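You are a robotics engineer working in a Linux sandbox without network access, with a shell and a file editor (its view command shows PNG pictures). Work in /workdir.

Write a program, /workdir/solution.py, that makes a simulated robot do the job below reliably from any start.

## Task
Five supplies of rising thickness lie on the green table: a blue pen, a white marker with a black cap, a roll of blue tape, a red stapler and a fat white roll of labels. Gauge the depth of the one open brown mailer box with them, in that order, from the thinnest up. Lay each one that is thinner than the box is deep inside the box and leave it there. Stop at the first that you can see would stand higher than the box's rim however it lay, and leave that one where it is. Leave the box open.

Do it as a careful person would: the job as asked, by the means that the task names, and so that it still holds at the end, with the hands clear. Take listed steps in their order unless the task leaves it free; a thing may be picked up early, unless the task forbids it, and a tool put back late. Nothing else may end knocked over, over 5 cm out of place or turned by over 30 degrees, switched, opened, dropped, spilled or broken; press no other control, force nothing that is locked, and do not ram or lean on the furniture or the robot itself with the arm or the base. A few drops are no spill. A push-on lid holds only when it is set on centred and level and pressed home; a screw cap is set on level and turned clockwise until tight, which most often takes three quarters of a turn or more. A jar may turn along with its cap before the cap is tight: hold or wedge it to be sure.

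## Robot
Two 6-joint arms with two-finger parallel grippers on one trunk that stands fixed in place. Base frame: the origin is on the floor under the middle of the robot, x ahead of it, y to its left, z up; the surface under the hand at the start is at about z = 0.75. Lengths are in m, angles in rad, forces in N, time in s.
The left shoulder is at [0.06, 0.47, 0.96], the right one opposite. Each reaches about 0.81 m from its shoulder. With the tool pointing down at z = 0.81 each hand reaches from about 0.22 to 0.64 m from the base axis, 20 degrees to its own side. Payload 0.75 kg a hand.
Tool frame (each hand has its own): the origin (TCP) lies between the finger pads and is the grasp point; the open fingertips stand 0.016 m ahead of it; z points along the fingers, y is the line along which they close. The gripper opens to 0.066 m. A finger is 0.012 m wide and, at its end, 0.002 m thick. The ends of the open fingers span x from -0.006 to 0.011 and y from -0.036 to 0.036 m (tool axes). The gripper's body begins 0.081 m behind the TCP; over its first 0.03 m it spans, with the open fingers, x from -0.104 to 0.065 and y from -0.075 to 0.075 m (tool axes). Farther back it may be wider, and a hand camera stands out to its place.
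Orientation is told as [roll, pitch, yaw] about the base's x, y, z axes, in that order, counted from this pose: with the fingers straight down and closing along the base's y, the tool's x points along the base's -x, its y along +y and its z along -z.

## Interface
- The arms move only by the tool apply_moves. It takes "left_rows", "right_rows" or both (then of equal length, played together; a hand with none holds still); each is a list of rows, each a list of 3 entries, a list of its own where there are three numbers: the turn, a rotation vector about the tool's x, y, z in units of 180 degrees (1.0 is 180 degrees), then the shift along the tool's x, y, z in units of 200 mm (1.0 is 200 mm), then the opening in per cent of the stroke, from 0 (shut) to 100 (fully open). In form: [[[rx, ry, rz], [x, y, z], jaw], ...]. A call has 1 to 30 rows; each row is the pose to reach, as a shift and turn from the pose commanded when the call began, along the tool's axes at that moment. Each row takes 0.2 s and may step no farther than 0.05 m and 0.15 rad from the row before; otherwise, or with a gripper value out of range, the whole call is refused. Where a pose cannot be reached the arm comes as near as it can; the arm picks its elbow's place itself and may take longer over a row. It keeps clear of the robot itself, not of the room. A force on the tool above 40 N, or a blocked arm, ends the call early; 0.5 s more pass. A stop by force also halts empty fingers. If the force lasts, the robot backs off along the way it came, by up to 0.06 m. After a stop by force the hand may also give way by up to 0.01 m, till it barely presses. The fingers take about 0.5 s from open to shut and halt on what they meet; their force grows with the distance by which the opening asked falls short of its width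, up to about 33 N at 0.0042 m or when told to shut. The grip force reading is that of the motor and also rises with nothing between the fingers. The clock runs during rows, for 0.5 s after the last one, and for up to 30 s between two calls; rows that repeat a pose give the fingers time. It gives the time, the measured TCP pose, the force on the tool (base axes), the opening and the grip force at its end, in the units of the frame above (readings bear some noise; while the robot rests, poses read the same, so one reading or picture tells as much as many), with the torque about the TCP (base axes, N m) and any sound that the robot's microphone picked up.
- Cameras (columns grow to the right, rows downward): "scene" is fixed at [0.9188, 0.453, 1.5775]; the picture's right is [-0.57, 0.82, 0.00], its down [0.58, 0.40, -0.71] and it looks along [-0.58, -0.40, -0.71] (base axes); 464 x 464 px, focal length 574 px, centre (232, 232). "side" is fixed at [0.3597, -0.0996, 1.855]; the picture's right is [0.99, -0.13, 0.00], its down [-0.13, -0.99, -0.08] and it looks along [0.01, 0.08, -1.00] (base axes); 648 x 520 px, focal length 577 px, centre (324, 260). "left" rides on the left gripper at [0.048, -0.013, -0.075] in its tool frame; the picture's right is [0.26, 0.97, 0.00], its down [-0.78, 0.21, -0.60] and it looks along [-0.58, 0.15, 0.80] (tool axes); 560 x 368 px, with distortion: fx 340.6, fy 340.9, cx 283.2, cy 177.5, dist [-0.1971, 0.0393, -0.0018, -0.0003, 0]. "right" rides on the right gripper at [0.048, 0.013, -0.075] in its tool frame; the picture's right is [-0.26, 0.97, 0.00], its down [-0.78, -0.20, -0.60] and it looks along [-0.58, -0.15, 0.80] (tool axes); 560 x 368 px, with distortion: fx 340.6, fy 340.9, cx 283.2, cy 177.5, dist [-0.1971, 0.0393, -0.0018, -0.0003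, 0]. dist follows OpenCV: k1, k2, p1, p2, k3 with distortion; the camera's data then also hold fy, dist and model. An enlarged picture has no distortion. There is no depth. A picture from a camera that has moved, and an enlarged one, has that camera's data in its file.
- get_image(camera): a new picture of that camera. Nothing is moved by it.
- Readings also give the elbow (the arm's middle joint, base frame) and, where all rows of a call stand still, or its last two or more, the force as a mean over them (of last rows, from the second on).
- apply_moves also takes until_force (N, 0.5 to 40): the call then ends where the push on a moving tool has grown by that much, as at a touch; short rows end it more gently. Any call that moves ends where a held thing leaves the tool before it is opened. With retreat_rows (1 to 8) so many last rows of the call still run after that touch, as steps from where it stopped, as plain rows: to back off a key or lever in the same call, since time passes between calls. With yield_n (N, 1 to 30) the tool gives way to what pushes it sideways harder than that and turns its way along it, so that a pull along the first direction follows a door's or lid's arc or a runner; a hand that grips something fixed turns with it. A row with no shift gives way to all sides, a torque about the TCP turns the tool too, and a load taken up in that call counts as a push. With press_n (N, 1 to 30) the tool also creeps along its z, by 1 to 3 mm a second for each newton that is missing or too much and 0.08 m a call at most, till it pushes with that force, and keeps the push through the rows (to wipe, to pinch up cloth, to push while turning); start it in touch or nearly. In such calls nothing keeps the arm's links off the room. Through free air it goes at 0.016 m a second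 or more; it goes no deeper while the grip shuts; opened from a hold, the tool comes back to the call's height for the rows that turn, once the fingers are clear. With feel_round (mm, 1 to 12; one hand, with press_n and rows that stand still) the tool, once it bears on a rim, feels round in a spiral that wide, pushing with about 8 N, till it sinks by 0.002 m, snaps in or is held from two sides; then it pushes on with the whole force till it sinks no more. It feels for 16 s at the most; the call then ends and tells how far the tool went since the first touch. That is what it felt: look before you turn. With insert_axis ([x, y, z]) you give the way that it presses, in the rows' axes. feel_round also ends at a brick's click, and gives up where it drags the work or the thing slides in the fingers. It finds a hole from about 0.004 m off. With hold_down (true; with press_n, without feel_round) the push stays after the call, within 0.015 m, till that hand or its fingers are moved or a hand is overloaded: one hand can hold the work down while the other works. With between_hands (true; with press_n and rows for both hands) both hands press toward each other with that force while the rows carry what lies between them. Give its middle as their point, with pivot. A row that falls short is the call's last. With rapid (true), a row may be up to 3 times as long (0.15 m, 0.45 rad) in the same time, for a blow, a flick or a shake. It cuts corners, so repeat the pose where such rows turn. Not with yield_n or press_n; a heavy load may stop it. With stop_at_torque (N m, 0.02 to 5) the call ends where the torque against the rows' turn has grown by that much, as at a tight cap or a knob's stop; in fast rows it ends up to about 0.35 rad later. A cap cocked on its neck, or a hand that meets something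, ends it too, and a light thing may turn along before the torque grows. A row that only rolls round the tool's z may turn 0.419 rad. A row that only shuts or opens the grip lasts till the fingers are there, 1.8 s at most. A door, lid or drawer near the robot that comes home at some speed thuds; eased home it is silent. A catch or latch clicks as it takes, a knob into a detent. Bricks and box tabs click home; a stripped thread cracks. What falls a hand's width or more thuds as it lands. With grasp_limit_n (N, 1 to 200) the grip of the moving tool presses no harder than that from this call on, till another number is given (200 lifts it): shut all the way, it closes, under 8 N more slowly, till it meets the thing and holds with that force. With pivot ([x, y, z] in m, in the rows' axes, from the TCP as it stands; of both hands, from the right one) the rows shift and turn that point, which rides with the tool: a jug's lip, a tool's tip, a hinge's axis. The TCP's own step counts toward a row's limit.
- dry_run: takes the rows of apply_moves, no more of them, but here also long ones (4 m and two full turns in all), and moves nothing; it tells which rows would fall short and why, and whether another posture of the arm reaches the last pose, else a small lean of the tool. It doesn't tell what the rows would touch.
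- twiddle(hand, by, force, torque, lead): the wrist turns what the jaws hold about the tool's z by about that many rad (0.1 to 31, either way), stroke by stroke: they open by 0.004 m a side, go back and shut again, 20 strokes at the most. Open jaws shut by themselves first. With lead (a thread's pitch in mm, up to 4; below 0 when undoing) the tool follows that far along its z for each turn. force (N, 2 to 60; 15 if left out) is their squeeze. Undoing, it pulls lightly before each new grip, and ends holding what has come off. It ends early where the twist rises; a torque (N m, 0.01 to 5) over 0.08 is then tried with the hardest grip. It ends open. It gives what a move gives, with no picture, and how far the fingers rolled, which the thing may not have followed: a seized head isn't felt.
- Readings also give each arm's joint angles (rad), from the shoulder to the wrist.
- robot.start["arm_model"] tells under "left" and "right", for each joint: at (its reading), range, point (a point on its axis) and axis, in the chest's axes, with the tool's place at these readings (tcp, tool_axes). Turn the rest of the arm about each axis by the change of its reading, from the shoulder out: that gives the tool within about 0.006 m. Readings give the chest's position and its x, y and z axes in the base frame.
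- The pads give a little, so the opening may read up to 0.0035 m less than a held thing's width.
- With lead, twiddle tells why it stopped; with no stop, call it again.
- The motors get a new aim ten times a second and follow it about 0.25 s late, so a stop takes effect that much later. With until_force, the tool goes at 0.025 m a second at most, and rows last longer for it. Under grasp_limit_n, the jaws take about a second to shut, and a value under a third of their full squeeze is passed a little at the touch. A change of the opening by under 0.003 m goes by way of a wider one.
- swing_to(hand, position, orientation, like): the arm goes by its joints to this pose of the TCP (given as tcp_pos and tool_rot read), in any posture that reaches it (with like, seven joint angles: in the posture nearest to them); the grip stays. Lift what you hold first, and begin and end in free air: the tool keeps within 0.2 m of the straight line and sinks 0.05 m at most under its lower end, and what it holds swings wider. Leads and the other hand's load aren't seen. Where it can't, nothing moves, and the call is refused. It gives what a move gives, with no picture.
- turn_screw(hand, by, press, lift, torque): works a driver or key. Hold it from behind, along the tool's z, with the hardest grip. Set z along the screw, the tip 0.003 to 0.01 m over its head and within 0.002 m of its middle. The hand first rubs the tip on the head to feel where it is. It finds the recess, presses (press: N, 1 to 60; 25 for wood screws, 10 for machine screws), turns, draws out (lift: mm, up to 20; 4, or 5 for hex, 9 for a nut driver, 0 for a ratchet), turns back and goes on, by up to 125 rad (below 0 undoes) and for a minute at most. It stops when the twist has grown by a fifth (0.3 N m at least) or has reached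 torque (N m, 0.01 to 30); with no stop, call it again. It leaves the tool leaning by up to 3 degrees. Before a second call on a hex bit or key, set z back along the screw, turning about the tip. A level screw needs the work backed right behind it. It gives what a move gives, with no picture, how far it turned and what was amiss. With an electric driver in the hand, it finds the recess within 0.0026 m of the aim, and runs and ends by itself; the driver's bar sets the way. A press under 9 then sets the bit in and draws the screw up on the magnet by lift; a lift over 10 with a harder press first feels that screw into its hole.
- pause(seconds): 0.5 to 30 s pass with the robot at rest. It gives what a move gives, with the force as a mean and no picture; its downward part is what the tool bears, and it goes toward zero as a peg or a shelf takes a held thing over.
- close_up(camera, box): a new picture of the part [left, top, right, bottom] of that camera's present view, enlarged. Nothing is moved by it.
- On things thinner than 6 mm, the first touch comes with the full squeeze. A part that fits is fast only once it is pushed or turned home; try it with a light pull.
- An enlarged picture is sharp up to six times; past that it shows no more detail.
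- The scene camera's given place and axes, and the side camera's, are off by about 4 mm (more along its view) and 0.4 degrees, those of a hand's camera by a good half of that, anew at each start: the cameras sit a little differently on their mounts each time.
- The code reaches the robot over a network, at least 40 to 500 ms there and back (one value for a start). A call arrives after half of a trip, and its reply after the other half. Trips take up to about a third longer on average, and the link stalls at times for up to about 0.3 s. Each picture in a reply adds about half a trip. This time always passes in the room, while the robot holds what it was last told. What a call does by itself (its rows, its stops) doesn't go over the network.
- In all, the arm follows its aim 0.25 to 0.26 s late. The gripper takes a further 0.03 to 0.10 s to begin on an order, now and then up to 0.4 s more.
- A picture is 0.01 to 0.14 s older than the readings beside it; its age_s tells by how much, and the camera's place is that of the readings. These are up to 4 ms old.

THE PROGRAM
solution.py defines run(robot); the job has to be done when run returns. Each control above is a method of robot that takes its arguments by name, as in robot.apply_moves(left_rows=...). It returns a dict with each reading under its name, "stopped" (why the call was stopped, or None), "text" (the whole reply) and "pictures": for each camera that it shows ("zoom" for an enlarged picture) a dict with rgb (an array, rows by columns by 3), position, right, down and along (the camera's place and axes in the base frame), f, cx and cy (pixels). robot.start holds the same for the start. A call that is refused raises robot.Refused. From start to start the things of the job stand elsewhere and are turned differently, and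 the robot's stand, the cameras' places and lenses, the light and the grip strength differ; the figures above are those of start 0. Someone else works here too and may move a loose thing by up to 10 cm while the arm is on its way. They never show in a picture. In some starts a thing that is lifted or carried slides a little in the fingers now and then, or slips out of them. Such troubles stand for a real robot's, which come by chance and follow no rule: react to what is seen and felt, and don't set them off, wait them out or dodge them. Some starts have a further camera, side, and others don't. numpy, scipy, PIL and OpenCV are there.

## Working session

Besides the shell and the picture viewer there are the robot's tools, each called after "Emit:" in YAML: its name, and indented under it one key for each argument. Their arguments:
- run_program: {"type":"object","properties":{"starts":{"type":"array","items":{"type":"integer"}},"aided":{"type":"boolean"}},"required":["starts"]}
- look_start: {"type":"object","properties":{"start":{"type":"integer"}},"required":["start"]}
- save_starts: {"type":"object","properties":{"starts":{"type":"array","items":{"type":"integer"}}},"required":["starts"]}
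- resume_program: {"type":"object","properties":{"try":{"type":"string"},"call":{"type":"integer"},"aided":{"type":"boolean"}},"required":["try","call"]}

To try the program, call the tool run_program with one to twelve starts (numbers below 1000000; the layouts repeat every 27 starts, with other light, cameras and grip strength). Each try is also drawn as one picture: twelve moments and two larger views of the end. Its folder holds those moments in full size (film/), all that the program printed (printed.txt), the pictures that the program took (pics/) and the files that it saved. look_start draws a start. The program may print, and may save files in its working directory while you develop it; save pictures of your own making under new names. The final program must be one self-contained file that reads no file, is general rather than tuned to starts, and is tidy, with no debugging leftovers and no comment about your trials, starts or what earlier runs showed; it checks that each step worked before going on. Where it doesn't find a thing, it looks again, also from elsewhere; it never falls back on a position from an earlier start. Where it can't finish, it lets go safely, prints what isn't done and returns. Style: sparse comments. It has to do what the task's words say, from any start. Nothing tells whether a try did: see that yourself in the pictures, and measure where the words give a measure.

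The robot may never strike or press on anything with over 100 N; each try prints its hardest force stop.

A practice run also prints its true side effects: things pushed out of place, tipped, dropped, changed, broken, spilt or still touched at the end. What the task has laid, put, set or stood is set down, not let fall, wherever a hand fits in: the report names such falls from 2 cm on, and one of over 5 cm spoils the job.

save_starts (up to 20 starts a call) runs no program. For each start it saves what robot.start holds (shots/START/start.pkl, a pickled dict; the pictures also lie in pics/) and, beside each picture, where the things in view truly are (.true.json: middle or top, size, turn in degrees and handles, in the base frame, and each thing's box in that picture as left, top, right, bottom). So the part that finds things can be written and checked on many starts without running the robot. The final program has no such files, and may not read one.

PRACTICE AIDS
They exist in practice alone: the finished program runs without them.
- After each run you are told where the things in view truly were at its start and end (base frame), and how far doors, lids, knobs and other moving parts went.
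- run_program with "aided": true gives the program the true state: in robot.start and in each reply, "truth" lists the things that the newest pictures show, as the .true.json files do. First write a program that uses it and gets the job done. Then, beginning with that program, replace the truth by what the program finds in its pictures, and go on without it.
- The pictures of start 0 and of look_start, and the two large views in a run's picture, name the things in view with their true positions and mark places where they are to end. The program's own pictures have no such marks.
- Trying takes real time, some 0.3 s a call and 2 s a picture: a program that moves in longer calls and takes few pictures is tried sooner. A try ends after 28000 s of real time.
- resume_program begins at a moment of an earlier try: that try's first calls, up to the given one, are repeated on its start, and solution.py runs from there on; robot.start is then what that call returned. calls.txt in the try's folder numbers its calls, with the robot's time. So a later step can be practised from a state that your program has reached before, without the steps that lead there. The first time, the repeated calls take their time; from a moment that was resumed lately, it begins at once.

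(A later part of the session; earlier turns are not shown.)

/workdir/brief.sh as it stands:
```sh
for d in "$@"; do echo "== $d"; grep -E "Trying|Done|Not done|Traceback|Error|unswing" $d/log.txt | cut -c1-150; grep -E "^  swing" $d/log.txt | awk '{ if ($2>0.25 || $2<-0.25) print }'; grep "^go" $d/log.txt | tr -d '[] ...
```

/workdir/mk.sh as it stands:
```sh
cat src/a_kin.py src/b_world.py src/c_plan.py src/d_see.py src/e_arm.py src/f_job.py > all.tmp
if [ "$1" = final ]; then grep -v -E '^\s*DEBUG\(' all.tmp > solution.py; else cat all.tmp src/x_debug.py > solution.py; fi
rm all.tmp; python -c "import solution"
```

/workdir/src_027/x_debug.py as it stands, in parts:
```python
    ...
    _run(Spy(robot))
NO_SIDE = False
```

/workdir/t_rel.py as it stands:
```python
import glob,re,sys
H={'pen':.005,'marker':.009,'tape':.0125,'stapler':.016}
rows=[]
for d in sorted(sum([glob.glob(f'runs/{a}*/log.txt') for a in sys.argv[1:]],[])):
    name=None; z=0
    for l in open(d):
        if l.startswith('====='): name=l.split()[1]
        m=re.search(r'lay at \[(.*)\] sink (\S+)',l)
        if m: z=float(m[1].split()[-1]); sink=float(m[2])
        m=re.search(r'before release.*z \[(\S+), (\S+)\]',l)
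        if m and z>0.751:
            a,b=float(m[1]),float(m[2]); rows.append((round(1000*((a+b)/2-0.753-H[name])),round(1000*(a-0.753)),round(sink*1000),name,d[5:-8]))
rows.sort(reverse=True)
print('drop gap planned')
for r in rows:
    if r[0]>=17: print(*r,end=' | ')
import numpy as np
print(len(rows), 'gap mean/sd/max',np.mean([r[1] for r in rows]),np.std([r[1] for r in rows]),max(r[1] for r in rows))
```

Emit:
run_program:
  starts: [81,84,90,98,101,106,107,83]
  aided: true

```text
start 81: the program ran to its end; ended at 478 s after 218 calls; force stops 0; side effects: none; picture: runs/033_start81/film.png
truly, at the start (base frame, m): pen middle [0.272, 0.148, 0.755], turned -168.0 degrees; mailer box top [0.64, -0.015, 0.753], turned 6.0 degrees; marker pen middle [0.267, -0.092, 0.759], turned -151.0 degrees; masking tape middle [0.37, 0.331, 0.762], turned 164.0 degrees; stapler middle [0.278, -0.338, 0.766], turned -23.0 degrees; dust flap middle [0.455, 0.141, 0.981], turned to 0.0 degrees (shut 0.0, open 60.0); front flap middle [0.61, 0.259, 1.148], turned to 90.0 degrees (shut 0.0, open 90.0); mailer box lid middle [0.617, 0.191, 0.97], turned to 112.2 degrees (shut 0.0, open 112.0); stapler arm middle [0.279, -0.339, 0.791], turned to -0.0 degrees (shut 0.0, open 9.0); label roll middle [0.243, -0.45, 0.803], turned -90.0 degrees
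truly, at the end (base frame, m): pen middle [0.548, -0.09, 0.758], turned 127.0 degrees; mailer box top [0.64, -0.015, 0.753], turned 6.0 degrees; marker pen middle [0.658, -0.077, 0.761], turned 45.0 degrees; masking tape middle [0.55, 0.036, 0.765], turned 29.0 degrees; stapler middle [0.63, -0.02, 0.769], turned -132.0 degrees; label roll middle [0.243, -0.45, 0.803], turned -90.0 degrees; dust flap middle [0.454, 0.141, 0.981], turned to 0.1 degrees (shut 0.0, open 60.0)
truly, parts that move: dust flap turns from 0 (shut) to 60 (open) degrees: 0 at the start, 0 to 0.1 on the way, 0.1 at the end; front flap turns from 0 (shut) to 90 (open) degrees: 90 at the start, 0 to 90 on the way, 0 at the end; mailer box lid turns from 0 (shut) to 112 (open) degrees: 112.2 at the start, 112.2 to 112.3 on the way, 112.3 at the end; stapler arm turns from 0 (shut) to 9 (open) degrees: -0 at the start, -0 to -0 on the way, -0 at the end; dust flap turns from 0 (shut) to 60 (open) degrees: 0 at the start, 0 to 0.1 on the way, 0.1 at the end; dust flap turns from 0 (shut) to 60 (open) degrees: 0 at the start, 0 to 0 on the way, 0 at the end; front flap turns from 0 (shut) to 90 (open) degrees: 90 at the start, 90 to 90 on the way, 90 at the end; front flap turns from 0 (shut) to 90 (open) degrees: 0 at the start, 0 to 0 on the way, 0 at the end
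The box is 80 mm deep: it takes the pen, marker, tape, stapler.
Done.

start 84: the program ran to its end; ended at 606 s after 235 calls; force stops 3, the hardest at 40 N; side effects: none; picture: runs/033_start84/film.png
truly, at the start (base frame, m): pen middle [0.329, 0.115, 0.755], turned -45.0 degrees; mailer box top [0.67, -0.006, 0.753], turned 89.0 degrees; marker pen middle [0.408, -0.096, 0.759], turned 179.0 degrees; masking tape middle [0.37, 0.3, 0.762], turned 114.0 degrees; stapler middle [0.304, -0.224, 0.766], turned -15.0 degrees; stapler arm middle [0.305, -0.224, 0.791], turned to -0.0 degrees (shut 0.0, open 9.0); mailer box lid middle [0.463, -0.001, 0.97], turned to 112.2 degrees (shut 0.0, open 112.0); dust flap middle [0.491, -0.169, 0.981], turned to 0.0 degrees (shut 0.0, open 60.0); dust flap middle [0.498, 0.165, 0.981], turned to 0.0 degrees (shut 0.0, open 60.0); front flap middle [0.395, 0.0, 1.148], turned to 90.0 degrees (shut 0.0, open 90.0); label roll middle [0.37, -0.369, 0.803], turned -90.0 degrees
truly, at the end (base frame, m): pen middle [0.603, -0.065, 0.757], turned 50.0 degrees; mailer box top [0.67, -0.006, 0.753], turned 89.0 degrees; marker pen middle [0.642, -0.082, 0.762], turned -130.0 degrees; masking tape middle [0.661, 0.056, 0.765], turned 143.0 degrees; stapler middle [0.704, -0.062, 0.769], turned -135.0 degrees; label roll middle [0.37, -0.369, 0.803], turned -90.0 degrees; front flap middle [0.392, 0.0, 1.147], turned to 90.1 degrees (shut 0.0, open 90.0); dust flap middle [0.49, -0.169, 0.981], turned to 0.1 degrees (shut 0.0, open 60.0); mailer box lid middle [0.462, -0.001, 0.97], turned to 112.7 degrees (shut 0.0, open 112.0); dust flap middle [0.497, 0.166, 0.981], turned to 0.4 degrees (shut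 0.0, open 60.0)
truly, parts that move: stapler arm turns from 0 (shut) to 9 (open) degrees: -0 at the start, -0 to -0 on the way, -0 at the end; mailer box lid turns from 0 (shut) to 112 (open) degrees: 112.2 at the start, 112.2 to 112.7 on the way, 112.7 at the end; dust flap turns from 0 (shut) to 60 (open) degrees: 0 at the start, -0.3 to 0 on the way, -0.2 at the end; dust flap turns from 0 (shut) to 60 (open) degrees: 0 at the start, 0 to 0.4 on the way, 0.4 at the end; front flap turns from 0 (shut) to 90 (open) degrees: 90 at the start, 0 to 90.1 on the way, 90.1 at the end; front flap turns from 0 (shut) to 90 (open) degrees: 90 at the start, 90 to 90 on the way, 90 at the end; front flap turns from 0 (shut) to 90 (open) degrees: 0 at the start, 0 to 0 on the way, 0 at the end; dust flap turns from 0 (shut) to 60 (open) degrees: 0 at the start, 0 to 0.3 on the way, -0 at the end
The box is 80 mm deep: it takes the pen, marker, tape, stapler.
Trying again: the pen cannot be gripped as planned.
Done.

start 90: the program ran to its end; ended at 727 s after 273 calls; force stops 1, the hardest at 40 N; side effects: none; picture: runs/033_start90/film.png
truly, at the start (base frame, m): pen middle [0.313, 0.076, 0.755], turned 15.0 degrees; mailer box top [0.685, -0.004, 0.753], turned 95.0 degrees; marker pen middle [0.406, -0.085, 0.759], turned 168.0 degrees; masking tape middle [0.297, 0.353, 0.762], turned -91.0 degrees; stapler middle [0.247, -0.288, 0.766], turned -47.0 degrees; front flap middle [0.398, -0.031, 1.143], turned to 92.0 degrees (shut 0.0, open 90.0); dust flap middle [0.489, 0.146, 0.98], turned to 0.1 degrees (shut 0.0, open 60.0); mailer box lid middle [0.474, -0.024, 0.968], turned to 114.2 degrees (shut 0.0, open 112.0); dust flap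 middle [0.521, -0.187, 0.98], turned to 0.1 degrees (shut 0.0, open 60.0); stapler arm middle [0.248, -0.289, 0.791], turned to -0.0 degrees (shut 0.0, open 9.0)
truly, at the end (base frame, m): pen middle [0.675, -0.114, 0.759], turned 172.0 degrees; mailer box top [0.685, -0.004, 0.753], turned 95.0 degrees; marker pen middle [0.612, 0.061, 0.761], turned -47.0 degrees; masking tape middle [0.6, 0.022, 0.776], turned -34.0 degrees; stapler middle [0.713, 0.043, 0.769], turned 121.0 degrees; dust flap middle [0.496, 0.15, 0.981], turned to 6.3 degrees (shut 0.0, open 60.0); label roll middle [0.353, -0.45, 0.803], turned -90.0 degrees; front flap middle [0.412, -0.03, 1.149], turned to 93.4 degrees (shut 0.0, open 90.0)
truly, parts that move: front flap turns from 0 (shut) to 90 (open) degrees: 92 at the start, 92 to 93.4 on the way, 93.4 at the end; dust flap turns from 0 (shut) to 60 (open) degrees: 0.1 at the start, 0.1 to 0.1 on the way, 0.1 at the end; mailer box lid turns from 0 (shut) to 112 (open) degrees: 114.2 at the start, 111.5 to 114.2 on the way, 111.6 at the end; dust flap turns from 0 (shut) to 60 (open) degrees: 0.1 at the start, 0.1 to 0.1 on the way, 0.1 at the end; stapler arm turns from 0 (shut) to 9 (open) degrees: -0 at the start, -0 to -0 on the way, -0 at the end; dust flap turns from 0 (shut) to 60 (open) degrees: 0.1 at the start, 0.1 to 6.3 on the way, 6.3 at the end; front flap turns from 0 (shut) to 90 (open) degrees: 92 at the start, 92 to 92 on the way, 92 at the end; front flap turns from 0 (shut) to 90 (open) degrees: 0 at the start, 0 to 0 on the way, 0 at the end
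The box is 79 mm deep: it takes the pen, marker, tape, stapler.
Done.

start 98: the program ran to its end; ended at 741 s after 324 calls; force stops 0; side effects: none; picture: runs/033_start98/film.png
truly, at the start (base frame, m): pen middle [0.383, 0.106, 0.755], turned -101.0 degrees; mailer box top [0.648, 0.047, 0.753], turned 89.0 degrees; marker pen middle [0.225, -0.128, 0.759], turned -115.0 degrees; masking tape middle [0.341, 0.32, 0.762], turned -142.0 degrees; stapler middle [0.341, -0.263, 0.766], turned 124.0 degrees; front flap middle [0.373, 0.05, 1.148], turned to 90.0 degrees (shut 0.0, open 90.0); mailer box lid middle [0.441, 0.05, 0.97], turned to 112.2 degrees (shut 0.0, open 112.0); dust flap middle [0.475, 0.216, 0.981], turned to 0.0 degrees (shut 0.0, open 60.0); dust flap middle [0.471, -0.118, 0.981], turned to 0.0 degrees (shut 0.0, open 60.0); stapler arm middle [0.34, -0.262, 0.791], turned to -0.0 degrees (shut 0.0, open 9.0); mailer box middle [0.647, 0.047, 0.792], turned 89.0 degrees
truly, at the end (base frame, m): pen middle [0.679, 0.109, 0.757], turned -69.0 degrees; mailer box top [0.65, 0.046, 0.753], turned 89.0 degrees; marker pen middle [0.573, 0.092, 0.763], turned -75.0 degrees; masking tape middle [0.618, -0.036, 0.765], turned 99.0 degrees; stapler middle [0.63, 0.095, 0.769], turned -67.0 degrees; front flap middle [0.382, 0.048, 1.151], turned to 91.1 degrees (shut 0.0, open 90.0); label roll middle [0.315, -0.45, 0.803], turned -90.0 degrees; mailer box lid middle [0.446, 0.048, 0.972], turned to 110.7 degrees (shut 0.0, open 112.0); dust flap middle [0.48, 0.217, 0.981], turned to 4.5 degrees (shut 0.0, open 60.0); dust flap middle [0.476, -0.123, 0.981], turned to 5.5 degrees (shut 0.0, open 60.0)
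truly, parts that move: front flap turns from 0 (shut) to 90 (open) degrees: 90 at the start, 90 to 91.1 on the way, 91.1 at the end; mailer box lid turns from 0 (shut) to 112 (open) degrees: 112.2 at the start, 110.7 to 112.2 on the way, 110.7 at the end; dust flap turns from 0 (shut) to 60 (open) degrees: 0 at the start, 0 to 0.6 on the way, 0.6 at the end; dust flap turns from 0 (shut) to 60 (open) degrees: 0 at the start, 0 to 0 on the way, 0 at the end; stapler arm turns from 0 (shut) to 9 (open) degrees: -0 at the start, -0 to -0 on the way, -0 at the end; front flap turns from 0 (shut) to 90 (open) degrees: 90 at the start, 90 to 90 on the way, 90 at the end; front flap turns from 0 (shut) to 90 (open) degrees: 0 at the start, 0 to 0 on the way, 0 at the end; dust flap turns from 0 (shut) to 60 (open) degrees: 0 at the start, 0 to 0 on the way, 0 at the end
The box is 79 mm deep: it takes the pen, marker, tape, stapler.
Trying again: the fingers did not get the pen.
Trying again: the stapler was gripped at the wrong place.
Done.

start 101: the program ran to its end; ended at 597 s after 245 calls; force stops 0; side effects: none; picture: runs/033_start101/film.png
truly, at the start (base frame, m): pen middle [0.307, 0.162, 0.755], turned -68.0 degrees; mailer box top [0.65, 0.023, 0.753], turned 100.0 degrees; marker pen middle [0.243, -0.106, 0.759], turned -71.0 degrees; masking tape middle [0.368, 0.458, 0.762], turned -24.0 degrees; stapler middle [0.368, -0.229, 0.766], turned 137.0 degrees; mailer box lid middle [0.446, -0.014, 0.97], turned to 112.2 degrees (shut 0.0, open 112.0); front flap middle [0.379, -0.027, 1.148], turned to 90.0 degrees (shut 0.0, open 90.0); dust flap middle [0.447, 0.156, 0.981], turned to 0.0 degrees (shut 0.0, open 60.0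); dust flap middle [0.508, -0.173, 0.981], turned to 0.0 degrees (shut 0.0, open 60.0); stapler arm middle [0.367, -0.228, 0.791], turned to -0.0 degrees (shut 0.0, open 9.0); label roll middle [0.32, -0.358, 0.803], turned -90.0 degrees
truly, at the end (base frame, m): pen middle [0.677, 0.095, 0.758], turned 114.0 degrees; mailer box top [0.65, 0.023, 0.753], turned 100.0 degrees; marker pen middle [0.599, 0.049, 0.761], turned 112.0 degrees; masking tape middle [0.576, 0.024, 0.777], turned 142.0 degrees; stapler middle [0.65, 0.081, 0.769], turned -66.0 degrees; label roll middle [0.32, -0.358, 0.803], turned -90.0 degrees; dust flap middle [0.447, 0.156, 0.981], turned to 0.4 degrees (shut 0.0, open 60.0); front flap middle [0.378, -0.027, 1.148], turned to 90.0 degrees (shut 0.0, open 90.0); mailer box lid middle [0.445, -0.015, 0.97], turned to 112.4 degrees (shut 0.0, open 112.0)
truly, parts that move: mailer box lid turns from 0 (shut) to 112 (open) degrees: 112.2 at the start, 112.2 to 112.4 on the way, 112.4 at the end; front flap turns from 0 (shut) to 90 (open) degrees: 90 at the start, 0 to 90 on the way, 90 at the end; dust flap turns from 0 (shut) to 60 (open) degrees: 0 at the start, 0 to 0.1 on the way, 0.1 at the end; dust flap turns from 0 (shut) to 60 (open) degrees: 0 at the start, 0 to 0.4 on the way, 0.4 at the end; stapler arm turns from 0 (shut) to 9 (open) degrees: -0 at the start, -0 to -0 on the way, -0 at the end; dust flap turns from 0 (shut) to 60 (open) degrees: 0 at the start, 0 to 0.4 on the way, 0.4 at the end; front flap turns from 0 (shut) to 90 (open) degrees: 0 at the start, 0 to 0 on the way, 0 at the end; front flap turns from 0 (shut) to 90 (open) degrees: 0 at the start, 0 to 0 on the way, 0 at the end
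The box is 80 mm deep: it takes the pen, marker, tape, stapler.
Done.

start 106: the program ran to its end; ended at 658 s after 306 calls; force stops 0; side effects: none; picture: runs/033_start106/film.png
truly, at the start (base frame, m): pen middle [0.352, 0.035, 0.755], turned -11.0 degrees; mailer box top [0.633, -0.034, 0.753], turned 101.0 degrees; marker pen middle [0.23, -0.057, 0.759], turned -79.0 degrees; masking tape middle [0.398, 0.296, 0.762], turned 122.0 degrees; stapler middle [0.326, -0.363, 0.766], turned 31.0 degrees; mailer box lid middle [0.429, -0.074, 0.97], turned to 112.2 degrees (shut 0.0, open 112.0); front flap middle [0.363, -0.087, 1.148], turned to 90.0 degrees (shut 0.0, open 90.0); dust flap middle [0.429, 0.097, 0.981], turned to 0.0 degrees (shut 0.0, open 60.0); dust flap middle [0.493, -0.232, 0.981], turned to 0.0 degrees (shut 0.0, open 60.0); stapler arm middle [0.327, -0.362, 0.791], turned to -0.0 degrees (shut 0.0, open 9.0); label roll middle [0.32, -0.488, 0.803], turned -90.0 degrees; mailer box middle [0.632, -0.034, 0.792], turned 101.0 degrees
truly, at the end (base frame, m): pen middle [0.594, 0.02, 0.758], turned -72.0 degrees; mailer box top [0.633, -0.034, 0.753], turned 101.0 degrees; marker pen middle [0.603, -0.114, 0.763], turned 176.0 degrees; masking tape middle [0.558, -0.001, 0.771], turned 102.0 degrees; stapler middle [0.654, 0.023, 0.769], turned -57.0 degrees; front flap middle [0.362, -0.087, 1.148], turned to 90.0 degrees (shut 0.0, open 90.0); dust flap middle [0.429, 0.096, 0.981], turned to 0.1 degrees (shut 0.0, open 60.0); mailer box lid middle [0.429, -0.074, 0.97], turned to 112.2 degrees (shut 0.0, open 112.0); label roll middle [0.32, -0.488, 0.803], turned -90.0 degrees; dust flap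 middle [0.493, -0.232, 0.981], turned to 0.0 degrees (shut 0.0, open 60.0)
truly, parts that move: mailer box lid turns from 0 (shut) to 112 (open) degrees: 112.2 at the start, 112.2 to 112.2 on the way, 112.2 at the end; front flap turns from 0 (shut) to 90 (open) degrees: 90 at the start, 90 to 90 on the way, 90 at the end; dust flap turns from 0 (shut) to 60 (open) degrees: 0 at the start, 0 to 0 on the way, 0 at the end; dust flap turns from 0 (shut) to 60 (open) degrees: 0 at the start, 0 to 0 on the way, 0 at the end; stapler arm turns from 0 (shut) to 9 (open) degrees: -0 at the start, -0 to -0 on the way, -0 at the end; mailer box lid turns from 0 (shut) to 112 (open) degrees: 112.2 at the start, 112.2 to 112.2 on the way, 112.2 at the end; front flap turns from 0 (shut) to 90 (open) degrees: 0 at the start, 0 to 0 on the way, 0 at the end; front flap turns from 0 (shut) to 90 (open) degrees: 90 at the start, 90 to 90 on the way, 90 at the end
The box is 79 mm deep: it takes the pen, marker, tape, stapler.
Trying again: the fingers did not get the pen.
Done.

start 107: the program ran to its end; ended at 622 s after 295 calls; force stops 0; side effects: none; picture: runs/033_start107/film.png
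truly, at the start (base frame, m): pen middle [0.258, 0.266, 0.755], turned 157.0 degrees; mailer box top [0.55, 0.107, 0.753], turned 87.0 degrees; marker pen middle [0.302, 0.056, 0.759], turned -18.0 degrees; masking tape middle [0.276, 0.488, 0.762], turned 116.0 degrees; stapler middle [0.297, -0.16, 0.766], turned -15.0 degrees; dust flap middle [0.373, 0.284, 0.979], turned to 0.0 degrees (shut 0.0, open 60.0); mailer box lid middle [0.333, 0.118, 0.966], turned to 116.1 degrees (shut 0.0, open 112.0); front flap middle [0.256, 0.122, 1.14], turned to 86.3 degrees (shut 0.0, open 90.0); label roll middle [0.253, -0.35, 0.803], turned -90.0 degrees; bagged light blue top middle [0.579, -0.372, 0.798], turned -88.0 degrees; bagged rainbow top middle [0.635, -0.412, 0.815], turned -93.0 degrees; bagged grey top middle [0.579, -0.341, 0.783], turned -91.0 degrees; dust flap middle [0.356, -0.05, 0.979], turned to 0.0 degrees (shut 0.0, open 60.0); mailer box middle [0.549, 0.107, 0.792], turned 87.0 degrees; bagged black top middle [0.607, -0.334, 0.764], turned -92.0 degrees; stapler arm middle [0.298, -0.16, 0.791], turned to -0.0 degrees (shut 0.0, open 9.0)
truly, at the end (base frame, m): pen middle [0.564, 0.138, 0.757], turned 84.0 degrees; mailer box top [0.55, 0.107, 0.753], turned 87.0 degrees; marker pen middle [0.663, 0.155, 0.761], turned -88.0 degrees; masking tape middle [0.5, 0.145, 0.765], turned 76.0 degrees; stapler middle [0.581, 0.043, 0.769], turned -143.0 degrees; front flap middle [0.279, 0.121, 1.15], turned to 87.0 degrees (shut 0.0, open 90.0); label roll middle [0.253, -0.35, 0.803], turned -90.0 degrees; mailer box lid middle [0.344, 0.118, 0.971], turned to 111.8 degrees (shut 0.0, open 112.0); dust flap middle [0.384, 0.285, 0.981],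 turned to 3.9 degrees (shut 0.0, open 60.0); dust flap middle [0.367, -0.053, 0.981], turned to 3.9 degrees (shut 0.0, open 60.0)
truly, parts that move: dust flap turns from 0 (shut) to 60 (open) degrees: 0 at the start, 0 to 0 on the way, 0 at the end; mailer box lid turns from 0 (shut) to 112 (open) degrees: 116.1 at the start, 111.8 to 116.1 on the way, 111.8 at the end; front flap turns from 0 (shut) to 90 (open) degrees: 86.3 at the start, 86.3 to 87 on the way, 87 at the end; dust flap turns from 0 (shut) to 60 (open) degrees: 0 at the start, 0 to 0 on the way, 0 at the end; stapler arm turns from 0 (shut) to 9 (open) degrees: -0 at the start, -0 to 2.1 on the way, -0 at the end; front flap turns from 0 (shut) to 90 (open) degrees: 86.3 at the start, 86.3 to 86.3 on the way, 86.3 at the end; front flap turns from 0 (shut) to 90 (open) degrees: 0 at the start, 0 to 0 on the way, 0 at the end; front flap turns from 0 (shut) to 90 (open) degrees: 0 at the start, 0 to 0 on the way, 0 at the end
The box is 79 mm deep: it takes the pen, marker, tape, stapler.
Trying again: the right arm halted (stopped in row 9 (right hand): the held thing left the tool; the commanded pose is now the measured one).
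Done.

start 83: the program ran to its end; ended at 336 s after 178 calls; force stops 0; side effects: none; picture: runs/033_start83/film.png
truly, at the start (base frame, m): pen middle [0.287, 0.113, 0.755], turned 132.0 degrees; mailer box top [0.647, 0.04, 0.753], turned -177.0 degrees; marker pen middle [0.378, -0.029, 0.759], turned 71.0 degrees; masking tape middle [0.345, 0.346, 0.762], turned 124.0 degrees; stapler middle [0.362, -0.303, 0.766], turned 165.0 degrees; dust flap middle [0.489, -0.144, 0.981], turned to 0.0 degrees (shut 0.0, open 60.0); stapler arm middle [0.361, -0.303, 0.791], turned to -0.0 degrees (shut 0.0, open 9.0); mailer box lid middle [0.658, -0.167, 0.97], turned to 112.2 degrees (shut 0.0, open 112.0); front flap middle [0.661, -0.235, 1.148], turned to 90.0 degrees (shut 0.0, open 90.0); label roll middle [0.273, -0.45, 0.803], turned -90.0 degrees; mailer box middle [0.647, 0.039, 0.792], turned -177.0 degrees
truly, at the end (base frame, m): pen middle [0.693, 0.114, 0.759], turned 134.0 degrees; mailer box top [0.647, 0.04, 0.753], turned -177.0 degrees; marker pen middle [0.664, 0.113, 0.762], turned 135.0 degrees; masking tape middle [0.582, -0.014, 0.765], turned 156.0 degrees; stapler middle [0.627, 0.086, 0.769], turned 136.0 degrees; label roll middle [0.273, -0.45, 0.803], turned -90.0 degrees; dust flap middle [0.489, -0.144, 0.981], turned to 0.1 degrees (shut 0.0, open 60.0)
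truly, parts that move: dust flap turns from 0 (shut) to 60 (open) degrees: 0 at the start, 0 to 0.1 on the way, 0.1 at the end; stapler arm turns from 0 (shut) to 9 (open) degrees: -0 at the start, -0 to 0.1 on the way, -0 at the end; mailer box lid turns from 0 (shut) to 112 (open) degrees: 112.2 at the start, 112.2 to 112.3 on the way, 112.3 at the end; front flap turns from 0 (shut) to 90 (open) degrees: 90 at the start, 0 to 90 on the way, 0 at the end; dust flap turns from 0 (shut) to 60 (open) degrees: 0 at the start, 0 to 0.1 on the way, 0.1 at the end; mailer box lid turns from 0 (shut) to 112 (open) degrees: 112.2 at the start, 112.2 to 112.3 on the way, 112.3 at the end; dust flap turns from 0 (shut) to 60 (open) degrees: 0 at the start, 0 to 0 on the way, 0 at the end; front flap turns from 0 (shut) to 90 (open) degrees: 0 at the start, 0 to 0 on the way, 0 at the end
The box is 81 mm deep: it takes the pen, marker, tape, stapler.
Done.
```

```bash
cd /workdir && sh brief.sh runs/033_* && python t_rel.py 033
```

```text
== runs/033_start101
Done.
min room -15.
== runs/033_start106
Trying again: the fingers did not get the pen.
Done.
min room -17.
== runs/033_start107
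Trying again: the right arm halted (stopped in row 9 (right hand): the held thing left the tool; the commanded pose is now the measured one).
Done.
min room -20.
== runs/033_start81
Done.
min room -9.
== runs/033_start83
Done.
min room 28.
== runs/033_start84
Trying again: the pen cannot be gripped as planned.
Done.
min room -6.
== runs/033_start90
Done.
min room -8.
== runs/033_start98
Trying again: the fingers did not get the pen.
Trying again: the stapler was gripped at the wrong place.
Done.
min room -10.
drop gap planned
53 19 37 pen 033_start90 | 47 8 37 marker 033_start106 | 46 2 29 tape 033_start101 | 45 8 37 pen 033_start101 | 41 7 37 stapler 033_start90 | 40 0 36 stapler 033_start84 | 39 -2 36 marker 033_start101 | 35 10 19 tape 033_start107 | 35 -3 35 tape 033_start84 | 34 -4 36 pen 033_start83 | 33 10 29 tape 033_start90 | 33 4 23 stapler 033_start107 | 32 -6 37 pen 033_start98 | 31 0 37 pen 033_start84 | 31 -3 37 marker 033_start84 | 30 11 18 stapler 033_start101 | 30 -3 37 marker 033_start98 | 29 -3 37 marker 033_start90 | 28 12 14 pen 033_start107 | 28 -1 27 stapler 033_start98 | 27 3 23 stapler 033_start106 | 26 4 22 pen 033_start106 | 26 4 15 tape 033_start106 | 21 4 15 tape 033_start98 | 21 1 15 tape 033_start83 | 19 -5 16 tape 033_start81 | 18 -1 14 marker 033_start107 | 32 gap mean/sd/max 2.6875 6.110633661904467 19
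```

View /workdir/runs/033_start90/film.png

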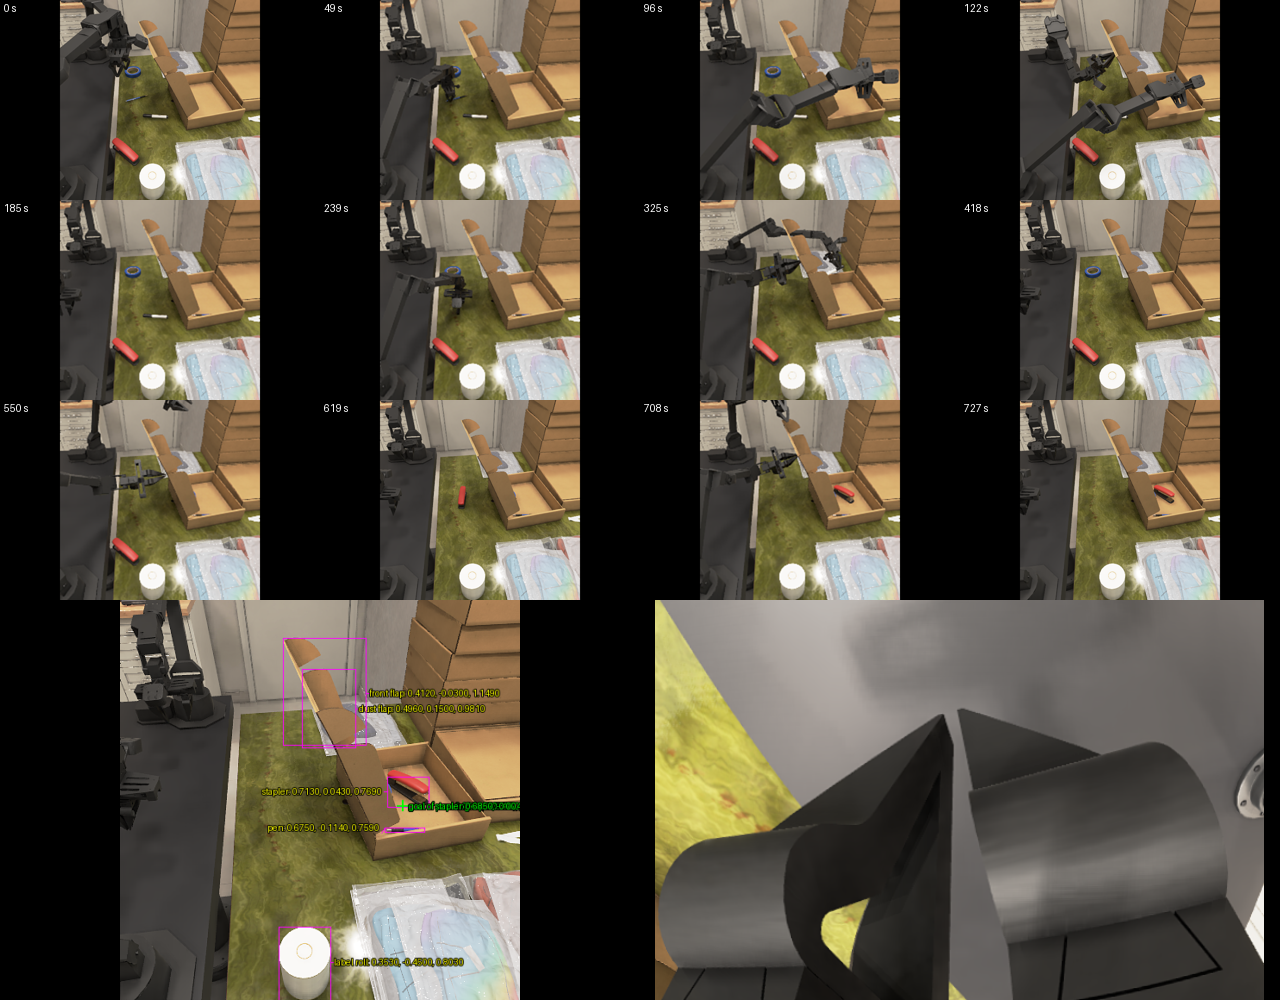

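```bash
cd /workdir && sed -i 's/^NO_SIDE = False/NO_SIDE = True/' src/x_debug.py && sh mk.sh && tail -1 solution.py && sed -i 's/^NO_SIDE = True/NO_SIDE = False/' src/x_debug.py && cp -r src src_033
```

```text
NO_SIDE = True
```

Emit:
run_program:
  starts: [82,85,86,87,89,91]
  aided: true

```text
start 82: the program ran to its end; ended at 425 s after 169 calls; force stops 0; side effects: none; picture: runs/034_start82/film.png
truly, at the start (base frame, m): pen middle [0.285, 0.078, 0.755], turned -77.0 degrees; mailer box top [0.633, -0.056, 0.753], turned -178.0 degrees; marker pen middle [0.33, -0.141, 0.759], turned -107.0 degrees; masking tape middle [0.245, 0.222, 0.762], turned 3.0 degrees; stapler middle [0.36, -0.356, 0.766], turned -50.0 degrees; dust flap middle [0.471, -0.237, 0.981], turned to 0.0 degrees (shut 0.0, open 60.0); mailer box lid middle [0.64, -0.263, 0.97], turned to 112.2 degrees (shut 0.0, open 112.0); stapler arm middle [0.361, -0.357, 0.791], turned to -0.0 degrees (shut 0.0, open 9.0); front flap middle [0.642, -0.331, 1.148], turned to 90.0 degrees (shut 0.0, open 90.0); mailer box middle [0.633, -0.057, 0.792], turned -178.0 degrees; dust flap middle [0.806, -0.226, 0.981], turned to 0.0 degrees (shut 0.0, open 60.0); label roll middle [0.245, -0.55, 0.803], turned -90.0 degrees
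truly, at the end (base frame, m): pen middle [0.537, 0.018, 0.759], turned 34.0 degrees; mailer box top [0.633, -0.056, 0.753], turned -178.0 degrees; marker pen middle [0.604, -0.138, 0.761], turned -167.0 degrees; masking tape middle [0.645, 0.027, 0.765], turned 127.0 degrees; stapler middle [0.566, -0.087, 0.769], turned 179.0 degrees; dust flap middle [0.471, -0.237, 0.981], turned to 0.2 degrees (shut 0.0, open 60.0); label roll middle [0.245, -0.55, 0.803], turned -90.0 degrees
truly, parts that move: dust flap turns from 0 (shut) to 60 (open) degrees: 0 at the start, 0 to 0.2 on the way, 0.2 at the end; mailer box lid turns from 0 (shut) to 112 (open) degrees: 112.2 at the start, 112.2 to 112.3 on the way, 112.3 at the end; stapler arm turns from 0 (shut) to 9 (open) degrees: -0 at the start, -0 to 0.1 on the way, -0 at the end; front flap turns from 0 (shut) to 90 (open) degrees: 90 at the start, 0 to 90 on the way, 90 at the end; dust flap turns from 0 (shut) to 60 (open) degrees: 0 at the start, 0 to 0.2 on the way, 0.2 at the end; dust flap turns from 0 (shut) to 60 (open) degrees: 0 at the start, 0 to 0.2 on the way, 0.2 at the end; front flap turns from 0 (shut) to 90 (open) degrees: 0 at the start, 0 to 0 on the way, 0 at the end; front flap turns from 0 (shut) to 90 (open) degrees: 90 at the start, 90 to 90 on the way, 90 at the end
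The box is 80 mm deep: it takes the pen, marker, tape, stapler.
Trying again: the left arm halted (stopped in row 13 (left hand): the held thing left the tool; the commanded pose is now the measured one).
Trying again: the pen is not where it was seen.
Done.

start 85: the program ran to its end; ended at 337 s after 172 calls; force stops 0; side effects: none; picture: runs/034_start85/film.png
truly, at the start (base frame, m): pen middle [0.334, 0.108, 0.755], turned -26.0 degrees; mailer box top [0.662, 0.122, 0.753], turned -176.0 degrees; marker pen middle [0.282, -0.042, 0.759], turned 149.0 degrees; masking tape middle [0.306, 0.3, 0.762], turned 111.0 degrees; stapler middle [0.297, -0.21, 0.766], turned -156.0 degrees; dust flap middle [0.507, -0.064, 0.981], turned to 0.0 degrees (shut 0.0, open 60.0); stapler arm middle [0.296, -0.211, 0.791], turned to -0.0 degrees (shut 0.0, open 9.0); label roll middle [0.356, -0.35, 0.803], turned -90.0 degrees; mailer box lid middle [0.676, -0.085, 0.97], turned to 112.2 degrees (shut 0.0, open 112.0); front flap middle [0.68, -0.153, 1.148], turned to 90.0 degrees (shut 0.0, open 90.0); mailer box middle [0.662, 0.121, 0.792], turned -176.0 degrees; bagged grey top middle [0.579, -0.341, 0.783], turned -91.0 degrees; bagged light blue top middle [0.579, -0.372, 0.798], turned -88.0 degrees; bagged black top middle [0.607, -0.334, 0.764], turned -92.0 degrees
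truly, at the end (base frame, m): pen middle [0.574, 0.202, 0.757], turned 7.0 degrees; mailer box top [0.667, 0.12, 0.753], turned -176.0 degrees; marker pen middle [0.604, 0.068, 0.761], turned 159.0 degrees; masking tape middle [0.733, 0.201, 0.765], turned -26.0 degrees; stapler middle [0.659, 0.122, 0.769], turned -27.0 degrees; label roll middle [0.356, -0.35, 0.803], turned -90.0 degrees
truly, parts that move: dust flap turns from 0 (shut) to 60 (open) degrees: 0 at the start, 0 to 0 on the way, 0 at the end; stapler arm turns from 0 (shut) to 9 (open) degrees: -0 at the start, -0 to 0.2 on the way, -0 at the end; mailer box lid turns from 0 (shut) to 112 (open) degrees: 112.2 at the start, 112.2 to 112.2 on the way, 112.2 at the end; front flap turns from 0 (shut) to 90 (open) degrees: 90 at the start, 0 to 90 on the way, 0 at the end; dust flap turns from 0 (shut) to 60 (open) degrees: 0 at the start, 0 to 0 on the way, 0 at the end; dust flap turns from 0 (shut) to 60 (open) degrees: 0 at the start, 0 to 0 on the way, 0 at the end; front flap turns from 0 (shut) to 90 (open) degrees: 90 at the start, 90 to 90 on the way, 90 at the end; front flap turns from 0 (shut) to 90 (open) degrees: 0 at the start, 0 to 0 on the way, 0 at the end
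The box is 78 mm deep: it takes the pen, marker, tape, stapler.
Done.

start 86: the program ran to its end; ended at 309 s after 137 calls; force stops 0; side effects: none; picture: runs/034_start86/film.png
truly, at the start (base frame, m): pen middle [0.309, 0.099, 0.755], turned 63.0 degrees; mailer box top [0.637, 0.051, 0.753], turned -119.0 degrees; marker pen middle [0.322, -0.153, 0.759], turned -42.0 degrees; masking tape middle [0.32, 0.279, 0.762], turned -126.0 degrees; stapler middle [0.403, -0.289, 0.766], turned 172.0 degrees; stapler arm middle [0.402, -0.289, 0.791], turned to -0.0 degrees (shut 0.0, open 9.0); label roll middle [0.302, -0.4, 0.803], turned -90.0 degrees; dust flap middle [0.711, -0.18, 0.981], turned to 0.0 degrees (shut 0.0, open 60.0); mailer box middle [0.638, 0.051, 0.792], turned -119.0 degrees; bagged grey top middle [0.629, -0.391, 0.783], turned -91.0 degrees; bagged light blue top middle [0.629, -0.422, 0.798], turned -88.0 degrees; bagged black top middle [0.657, -0.384, 0.764], turned -92.0 degrees
truly, at the end (base frame, m): pen middle [0.616, -0.022, 0.757], turned 50.0 degrees; mailer box top [0.637, 0.051, 0.753], turned -119.0 degrees; marker pen middle [0.725, 0.135, 0.761], turned -64.0 degrees; masking tape middle [0.627, 0.152, 0.765], turned 62.0 degrees; stapler middle [0.56, 0.012, 0.769], turned -121.0 degrees; label roll middle [0.302, -0.4, 0.803], turned -90.0 degrees
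truly, parts that move: stapler arm turns from 0 (shut) to 9 (open) degrees: -0 at the start, -0 to 0.7 on the way, -0 at the end; dust flap turns from 0 (shut) to 60 (open) degrees: 0 at the start, 0 to 0.2 on the way, 0.2 at the end; mailer box lid turns from 0 (shut) to 112 (open) degrees: 112.2 at the start, 112.2 to 112.5 on the way, 112.5 at the end; dust flap turns from 0 (shut) to 60 (open) degrees: 0 at the start, 0 to 0.2 on the way, 0.2 at the end; dust flap turns from 0 (shut) to 60 (open) degrees: 0 at the start, 0 to 0.1 on the way, 0.1 at the end; front flap turns from 0 (shut) to 90 (open) degrees: 0 at the start, 0 to 0 on the way, 0 at the end; front flap turns from 0 (shut) to 90 (open) degrees: 90 at the start, 90 to 90 on the way, 90 at the end; front flap turns from 0 (shut) to 90 (open) degrees: 0 at the start, 0 to 90 on the way, 0 at the end
The box is 77 mm deep: it takes the pen, marker, tape, stapler.
Done.

start 87: the program ran to its end; ended at 371 s after 146 calls; force stops 0; side effects: none; picture: runs/034_start87/film.png
truly, at the start (base frame, m): pen middle [0.302, 0.006, 0.755], turned 104.0 degrees; mailer box top [0.6, -0.036, 0.753], turned -1.0 degrees; marker pen middle [0.277, -0.154, 0.759], turned -180.0 degrees; masking tape middle [0.381, 0.314, 0.762], turned -148.0 degrees; stapler middle [0.371, -0.307, 0.766], turned -156.0 degrees; dust flap middle [0.437, 0.143, 0.981], turned to 0.0 degrees (shut 0.0, open 60.0); stapler arm middle [0.37, -0.308, 0.791], turned to -0.0 degrees (shut 0.0, open 9.0); mailer box lid middle [0.605, 0.171, 0.97], turned to 112.2 degrees (shut 0.0, open 112.0); front flap middle [0.606, 0.239, 1.148], turned to 90.0 degrees (shut 0.0, open 90.0); label roll middle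 [0.368, -0.45, 0.803], turned -90.0 degrees; mailer box middle [0.6, -0.035, 0.792], turned -1.0 degrees
truly, at the end (base frame, m): pen middle [0.589, 0.032, 0.757], turned -18.0 degrees; mailer box top [0.6, -0.036, 0.753], turned -1.0 degrees; marker pen middle [0.463, 0.014, 0.762], turned 67.0 degrees; masking tape middle [0.541, 0.032, 0.771], turned -8.0 degrees; stapler middle [0.536, -0.077, 0.769], turned 1.0 degrees; dust flap middle [0.437, 0.145, 0.981], turned to 0.5 degrees (shut 0.0, open 60.0); label roll middle [0.368, -0.45, 0.803], turned -90.0 degrees
truly, parts that move: dust flap turns from 0 (shut) to 60 (open) degrees: 0 at the start, 0 to 0.5 on the way, 0.5 at the end; stapler arm turns from 0 (shut) to 9 (open) degrees: -0 at the start, -0 to 0.5 on the way, -0 at the end; mailer box lid turns from 0 (shut) to 112 (open) degrees: 112.2 at the start, 112.2 to 112.8 on the way, 112.8 at the end; front flap turns from 0 (shut) to 90 (open) degrees: 90 at the start, 0 to 90.1 on the way, 0 at the end; dust flap turns from 0 (shut) to 60 (open) degrees: 0 at the start, 0 to 0.1 on the way, 0.1 at the end; dust flap turns from 0 (shut) to 60 (open) degrees: 0 at the start, 0 to 0.4 on the way, 0.4 at the end; front flap turns from 0 (shut) to 90 (open) degrees: 0 at the start, 0 to 0 on the way, 0 at the end; front flap turns from 0 (shut) to 90 (open) degrees: 90 at the start, 90 to 90 on the way, 90 at the end
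The box is 78 mm deep: it takes the pen, marker, tape, stapler.
Trying again: the tape is not where it was seen.
Done.

start 89: the program ran to its end; ended at 364 s after 199 calls; force stops 0; side effects: none; picture: runs/034_start89/film.png
truly, at the start (base frame, m): pen middle [0.278, 0.147, 0.755], turned -21.0 degrees; mailer box top [0.599, -0.016, 0.753], turned 0.0 degrees; marker pen middle [0.337, -0.067, 0.759], turned -84.0 degrees; masking tape middle [0.331, 0.318, 0.762], turned 39.0 degrees; stapler middle [0.296, -0.245, 0.766], turned -148.0 degrees; dust flap middle [0.432, 0.159, 0.981], turned to 0.0 degrees (shut 0.0, open 60.0); mailer box lid middle [0.599, 0.191, 0.97], turned to 112.2 degrees (shut 0.0, open 112.0); front flap middle [0.599, 0.259, 1.148], turned to 90.0 degrees (shut 0.0, open 90.0); stapler arm middle [0.295, -0.246, 0.791], turned to -0.0 degrees (shut 0.0, open 9.0); mailer box middle [0.599, -0.015, 0.792], turned 0.0 degrees
truly, at the end (base frame, m): pen middle [0.55, 0.062, 0.759], turned 166.0 degrees; mailer box top [0.596, -0.021, 0.753], turned 0.0 degrees; marker pen middle [0.571, 0.039, 0.762], turned -12.0 degrees; masking tape middle [0.651, -0.07, 0.765], turned 119.0 degrees; stapler middle [0.533, -0.06, 0.769], turned 71.0 degrees; label roll middle [0.269, -0.45, 0.803], turned -90.0 degrees; dust flap middle [0.426, 0.272, 0.878], turned to 0.9 degrees (shut 0.0, open 60.0)
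truly, parts that move: dust flap turns from 0 (shut) to 60 (open) degrees: 0 at the start, 0 to 0.9 on the way, 0.9 at the end; mailer box lid turns from 0 (shut) to 112 (open) degrees: 112.2 at the start, 112.2 to 175 on the way, 175 at the end; front flap turns from 0 (shut) to 90 (open) degrees: 90 at the start, 0 to 95.2 on the way, 0 at the end; stapler arm turns from 0 (shut) to 9 (open) degrees: -0 at the start, -0 to 0.7 on the way, -0 at the end; dust flap turns from 0 (shut) to 60 (open) degrees: 0 at the start, 0 to 0 on the way, 0 at the end; dust flap turns from 0 (shut) to 60 (open) degrees: 0 at the start, 0 to 0.1 on the way, 0.1 at the end; front flap turns from 0 (shut) to 90 (open) degrees: 90 at the start, 90 to 90 on the way, 90 at the end; front flap turns from 0 (shut) to 90 (open) degrees: 0 at the start, 0 to 0 on the way, 0 at the end
The box is 80 mm deep: it takes the pen, marker, tape, stapler.
Trying again: the box has moved.
Done.

start 91: the program ran to its end; ended at 408 s after 217 calls; force stops 0; side effects: none; picture: runs/034_start91/film.png
truly, at the start (base frame, m): pen middle [0.355, -0.025, 0.755], turned -79.0 degrees; mailer box top [0.665, -0.145, 0.753], turned -94.0 degrees; marker pen middle [0.295, -0.197, 0.759], turned 32.0 degrees; masking tape middle [0.426, 0.233, 0.762], turned 108.0 degrees; stapler middle [0.306, -0.371, 0.766], turned 115.0 degrees; stapler arm middle [0.305, -0.37, 0.791], turned to -0.0 degrees (shut 0.0, open 9.0); label roll middle [0.284, -0.6, 0.803], turned -90.0 degrees; mailer box middle [0.666, -0.145, 0.792], turned -94.0 degrees; bagged navy top middle [0.667, 0.277, 0.782], turned -88.0 degrees; dust flap middle [0.828, -0.324, 0.981], turned to 0.0 degrees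 (shut 0.0, open 60.0); bagged grey top middle [0.629, -0.591, 0.783], turned -91.0 degrees
truly, at the end (base frame, m): pen middle [0.721, -0.226, 0.757], turned -134.0 degrees; mailer box top [0.665, -0.145, 0.753], turned -94.0 degrees; marker pen middle [0.698, -0.232, 0.761], turned -132.0 degrees; masking tape middle [0.637, -0.049, 0.765], turned -100.0 degrees; stapler middle [0.639, -0.177, 0.769], turned 43.0 degrees
truly, parts that move: stapler arm turns from 0 (shut) to 9 (open) degrees: -0 at the start, -0 to -0 on the way, -0 at the end; dust flap turns from 0 (shut) to 60 (open) degrees: 0 at the start, 0 to 0.2 on the way, 0.2 at the end; mailer box lid turns from 0 (shut) to 112 (open) degrees: 112.2 at the start, 112.2 to 112.2 on the way, 112.2 at the end; dust flap turns from 0 (shut) to 60 (open) degrees: 0 at the start, 0 to 0.1 on the way, 0.1 at the end; dust flap turns from 0 (shut) to 60 (open) degrees: 0 at the start, 0 to 0.2 on the way, 0.2 at the end; front flap turns from 0 (shut) to 90 (open) degrees: 0 at the start, 0 to 0 on the way, 0 at the end; front flap turns from 0 (shut) to 90 (open) degrees: 90 at the start, 90 to 90 on the way, 90 at the end; mailer box lid turns from 0 (shut) to 112 (open) degrees: -0 at the start, -0 to -0 on the way, -0 at the end
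The box is 78 mm deep: it takes the pen, marker, tape, stapler.
Trying again: the marker is not where it was seen.
Done.
```

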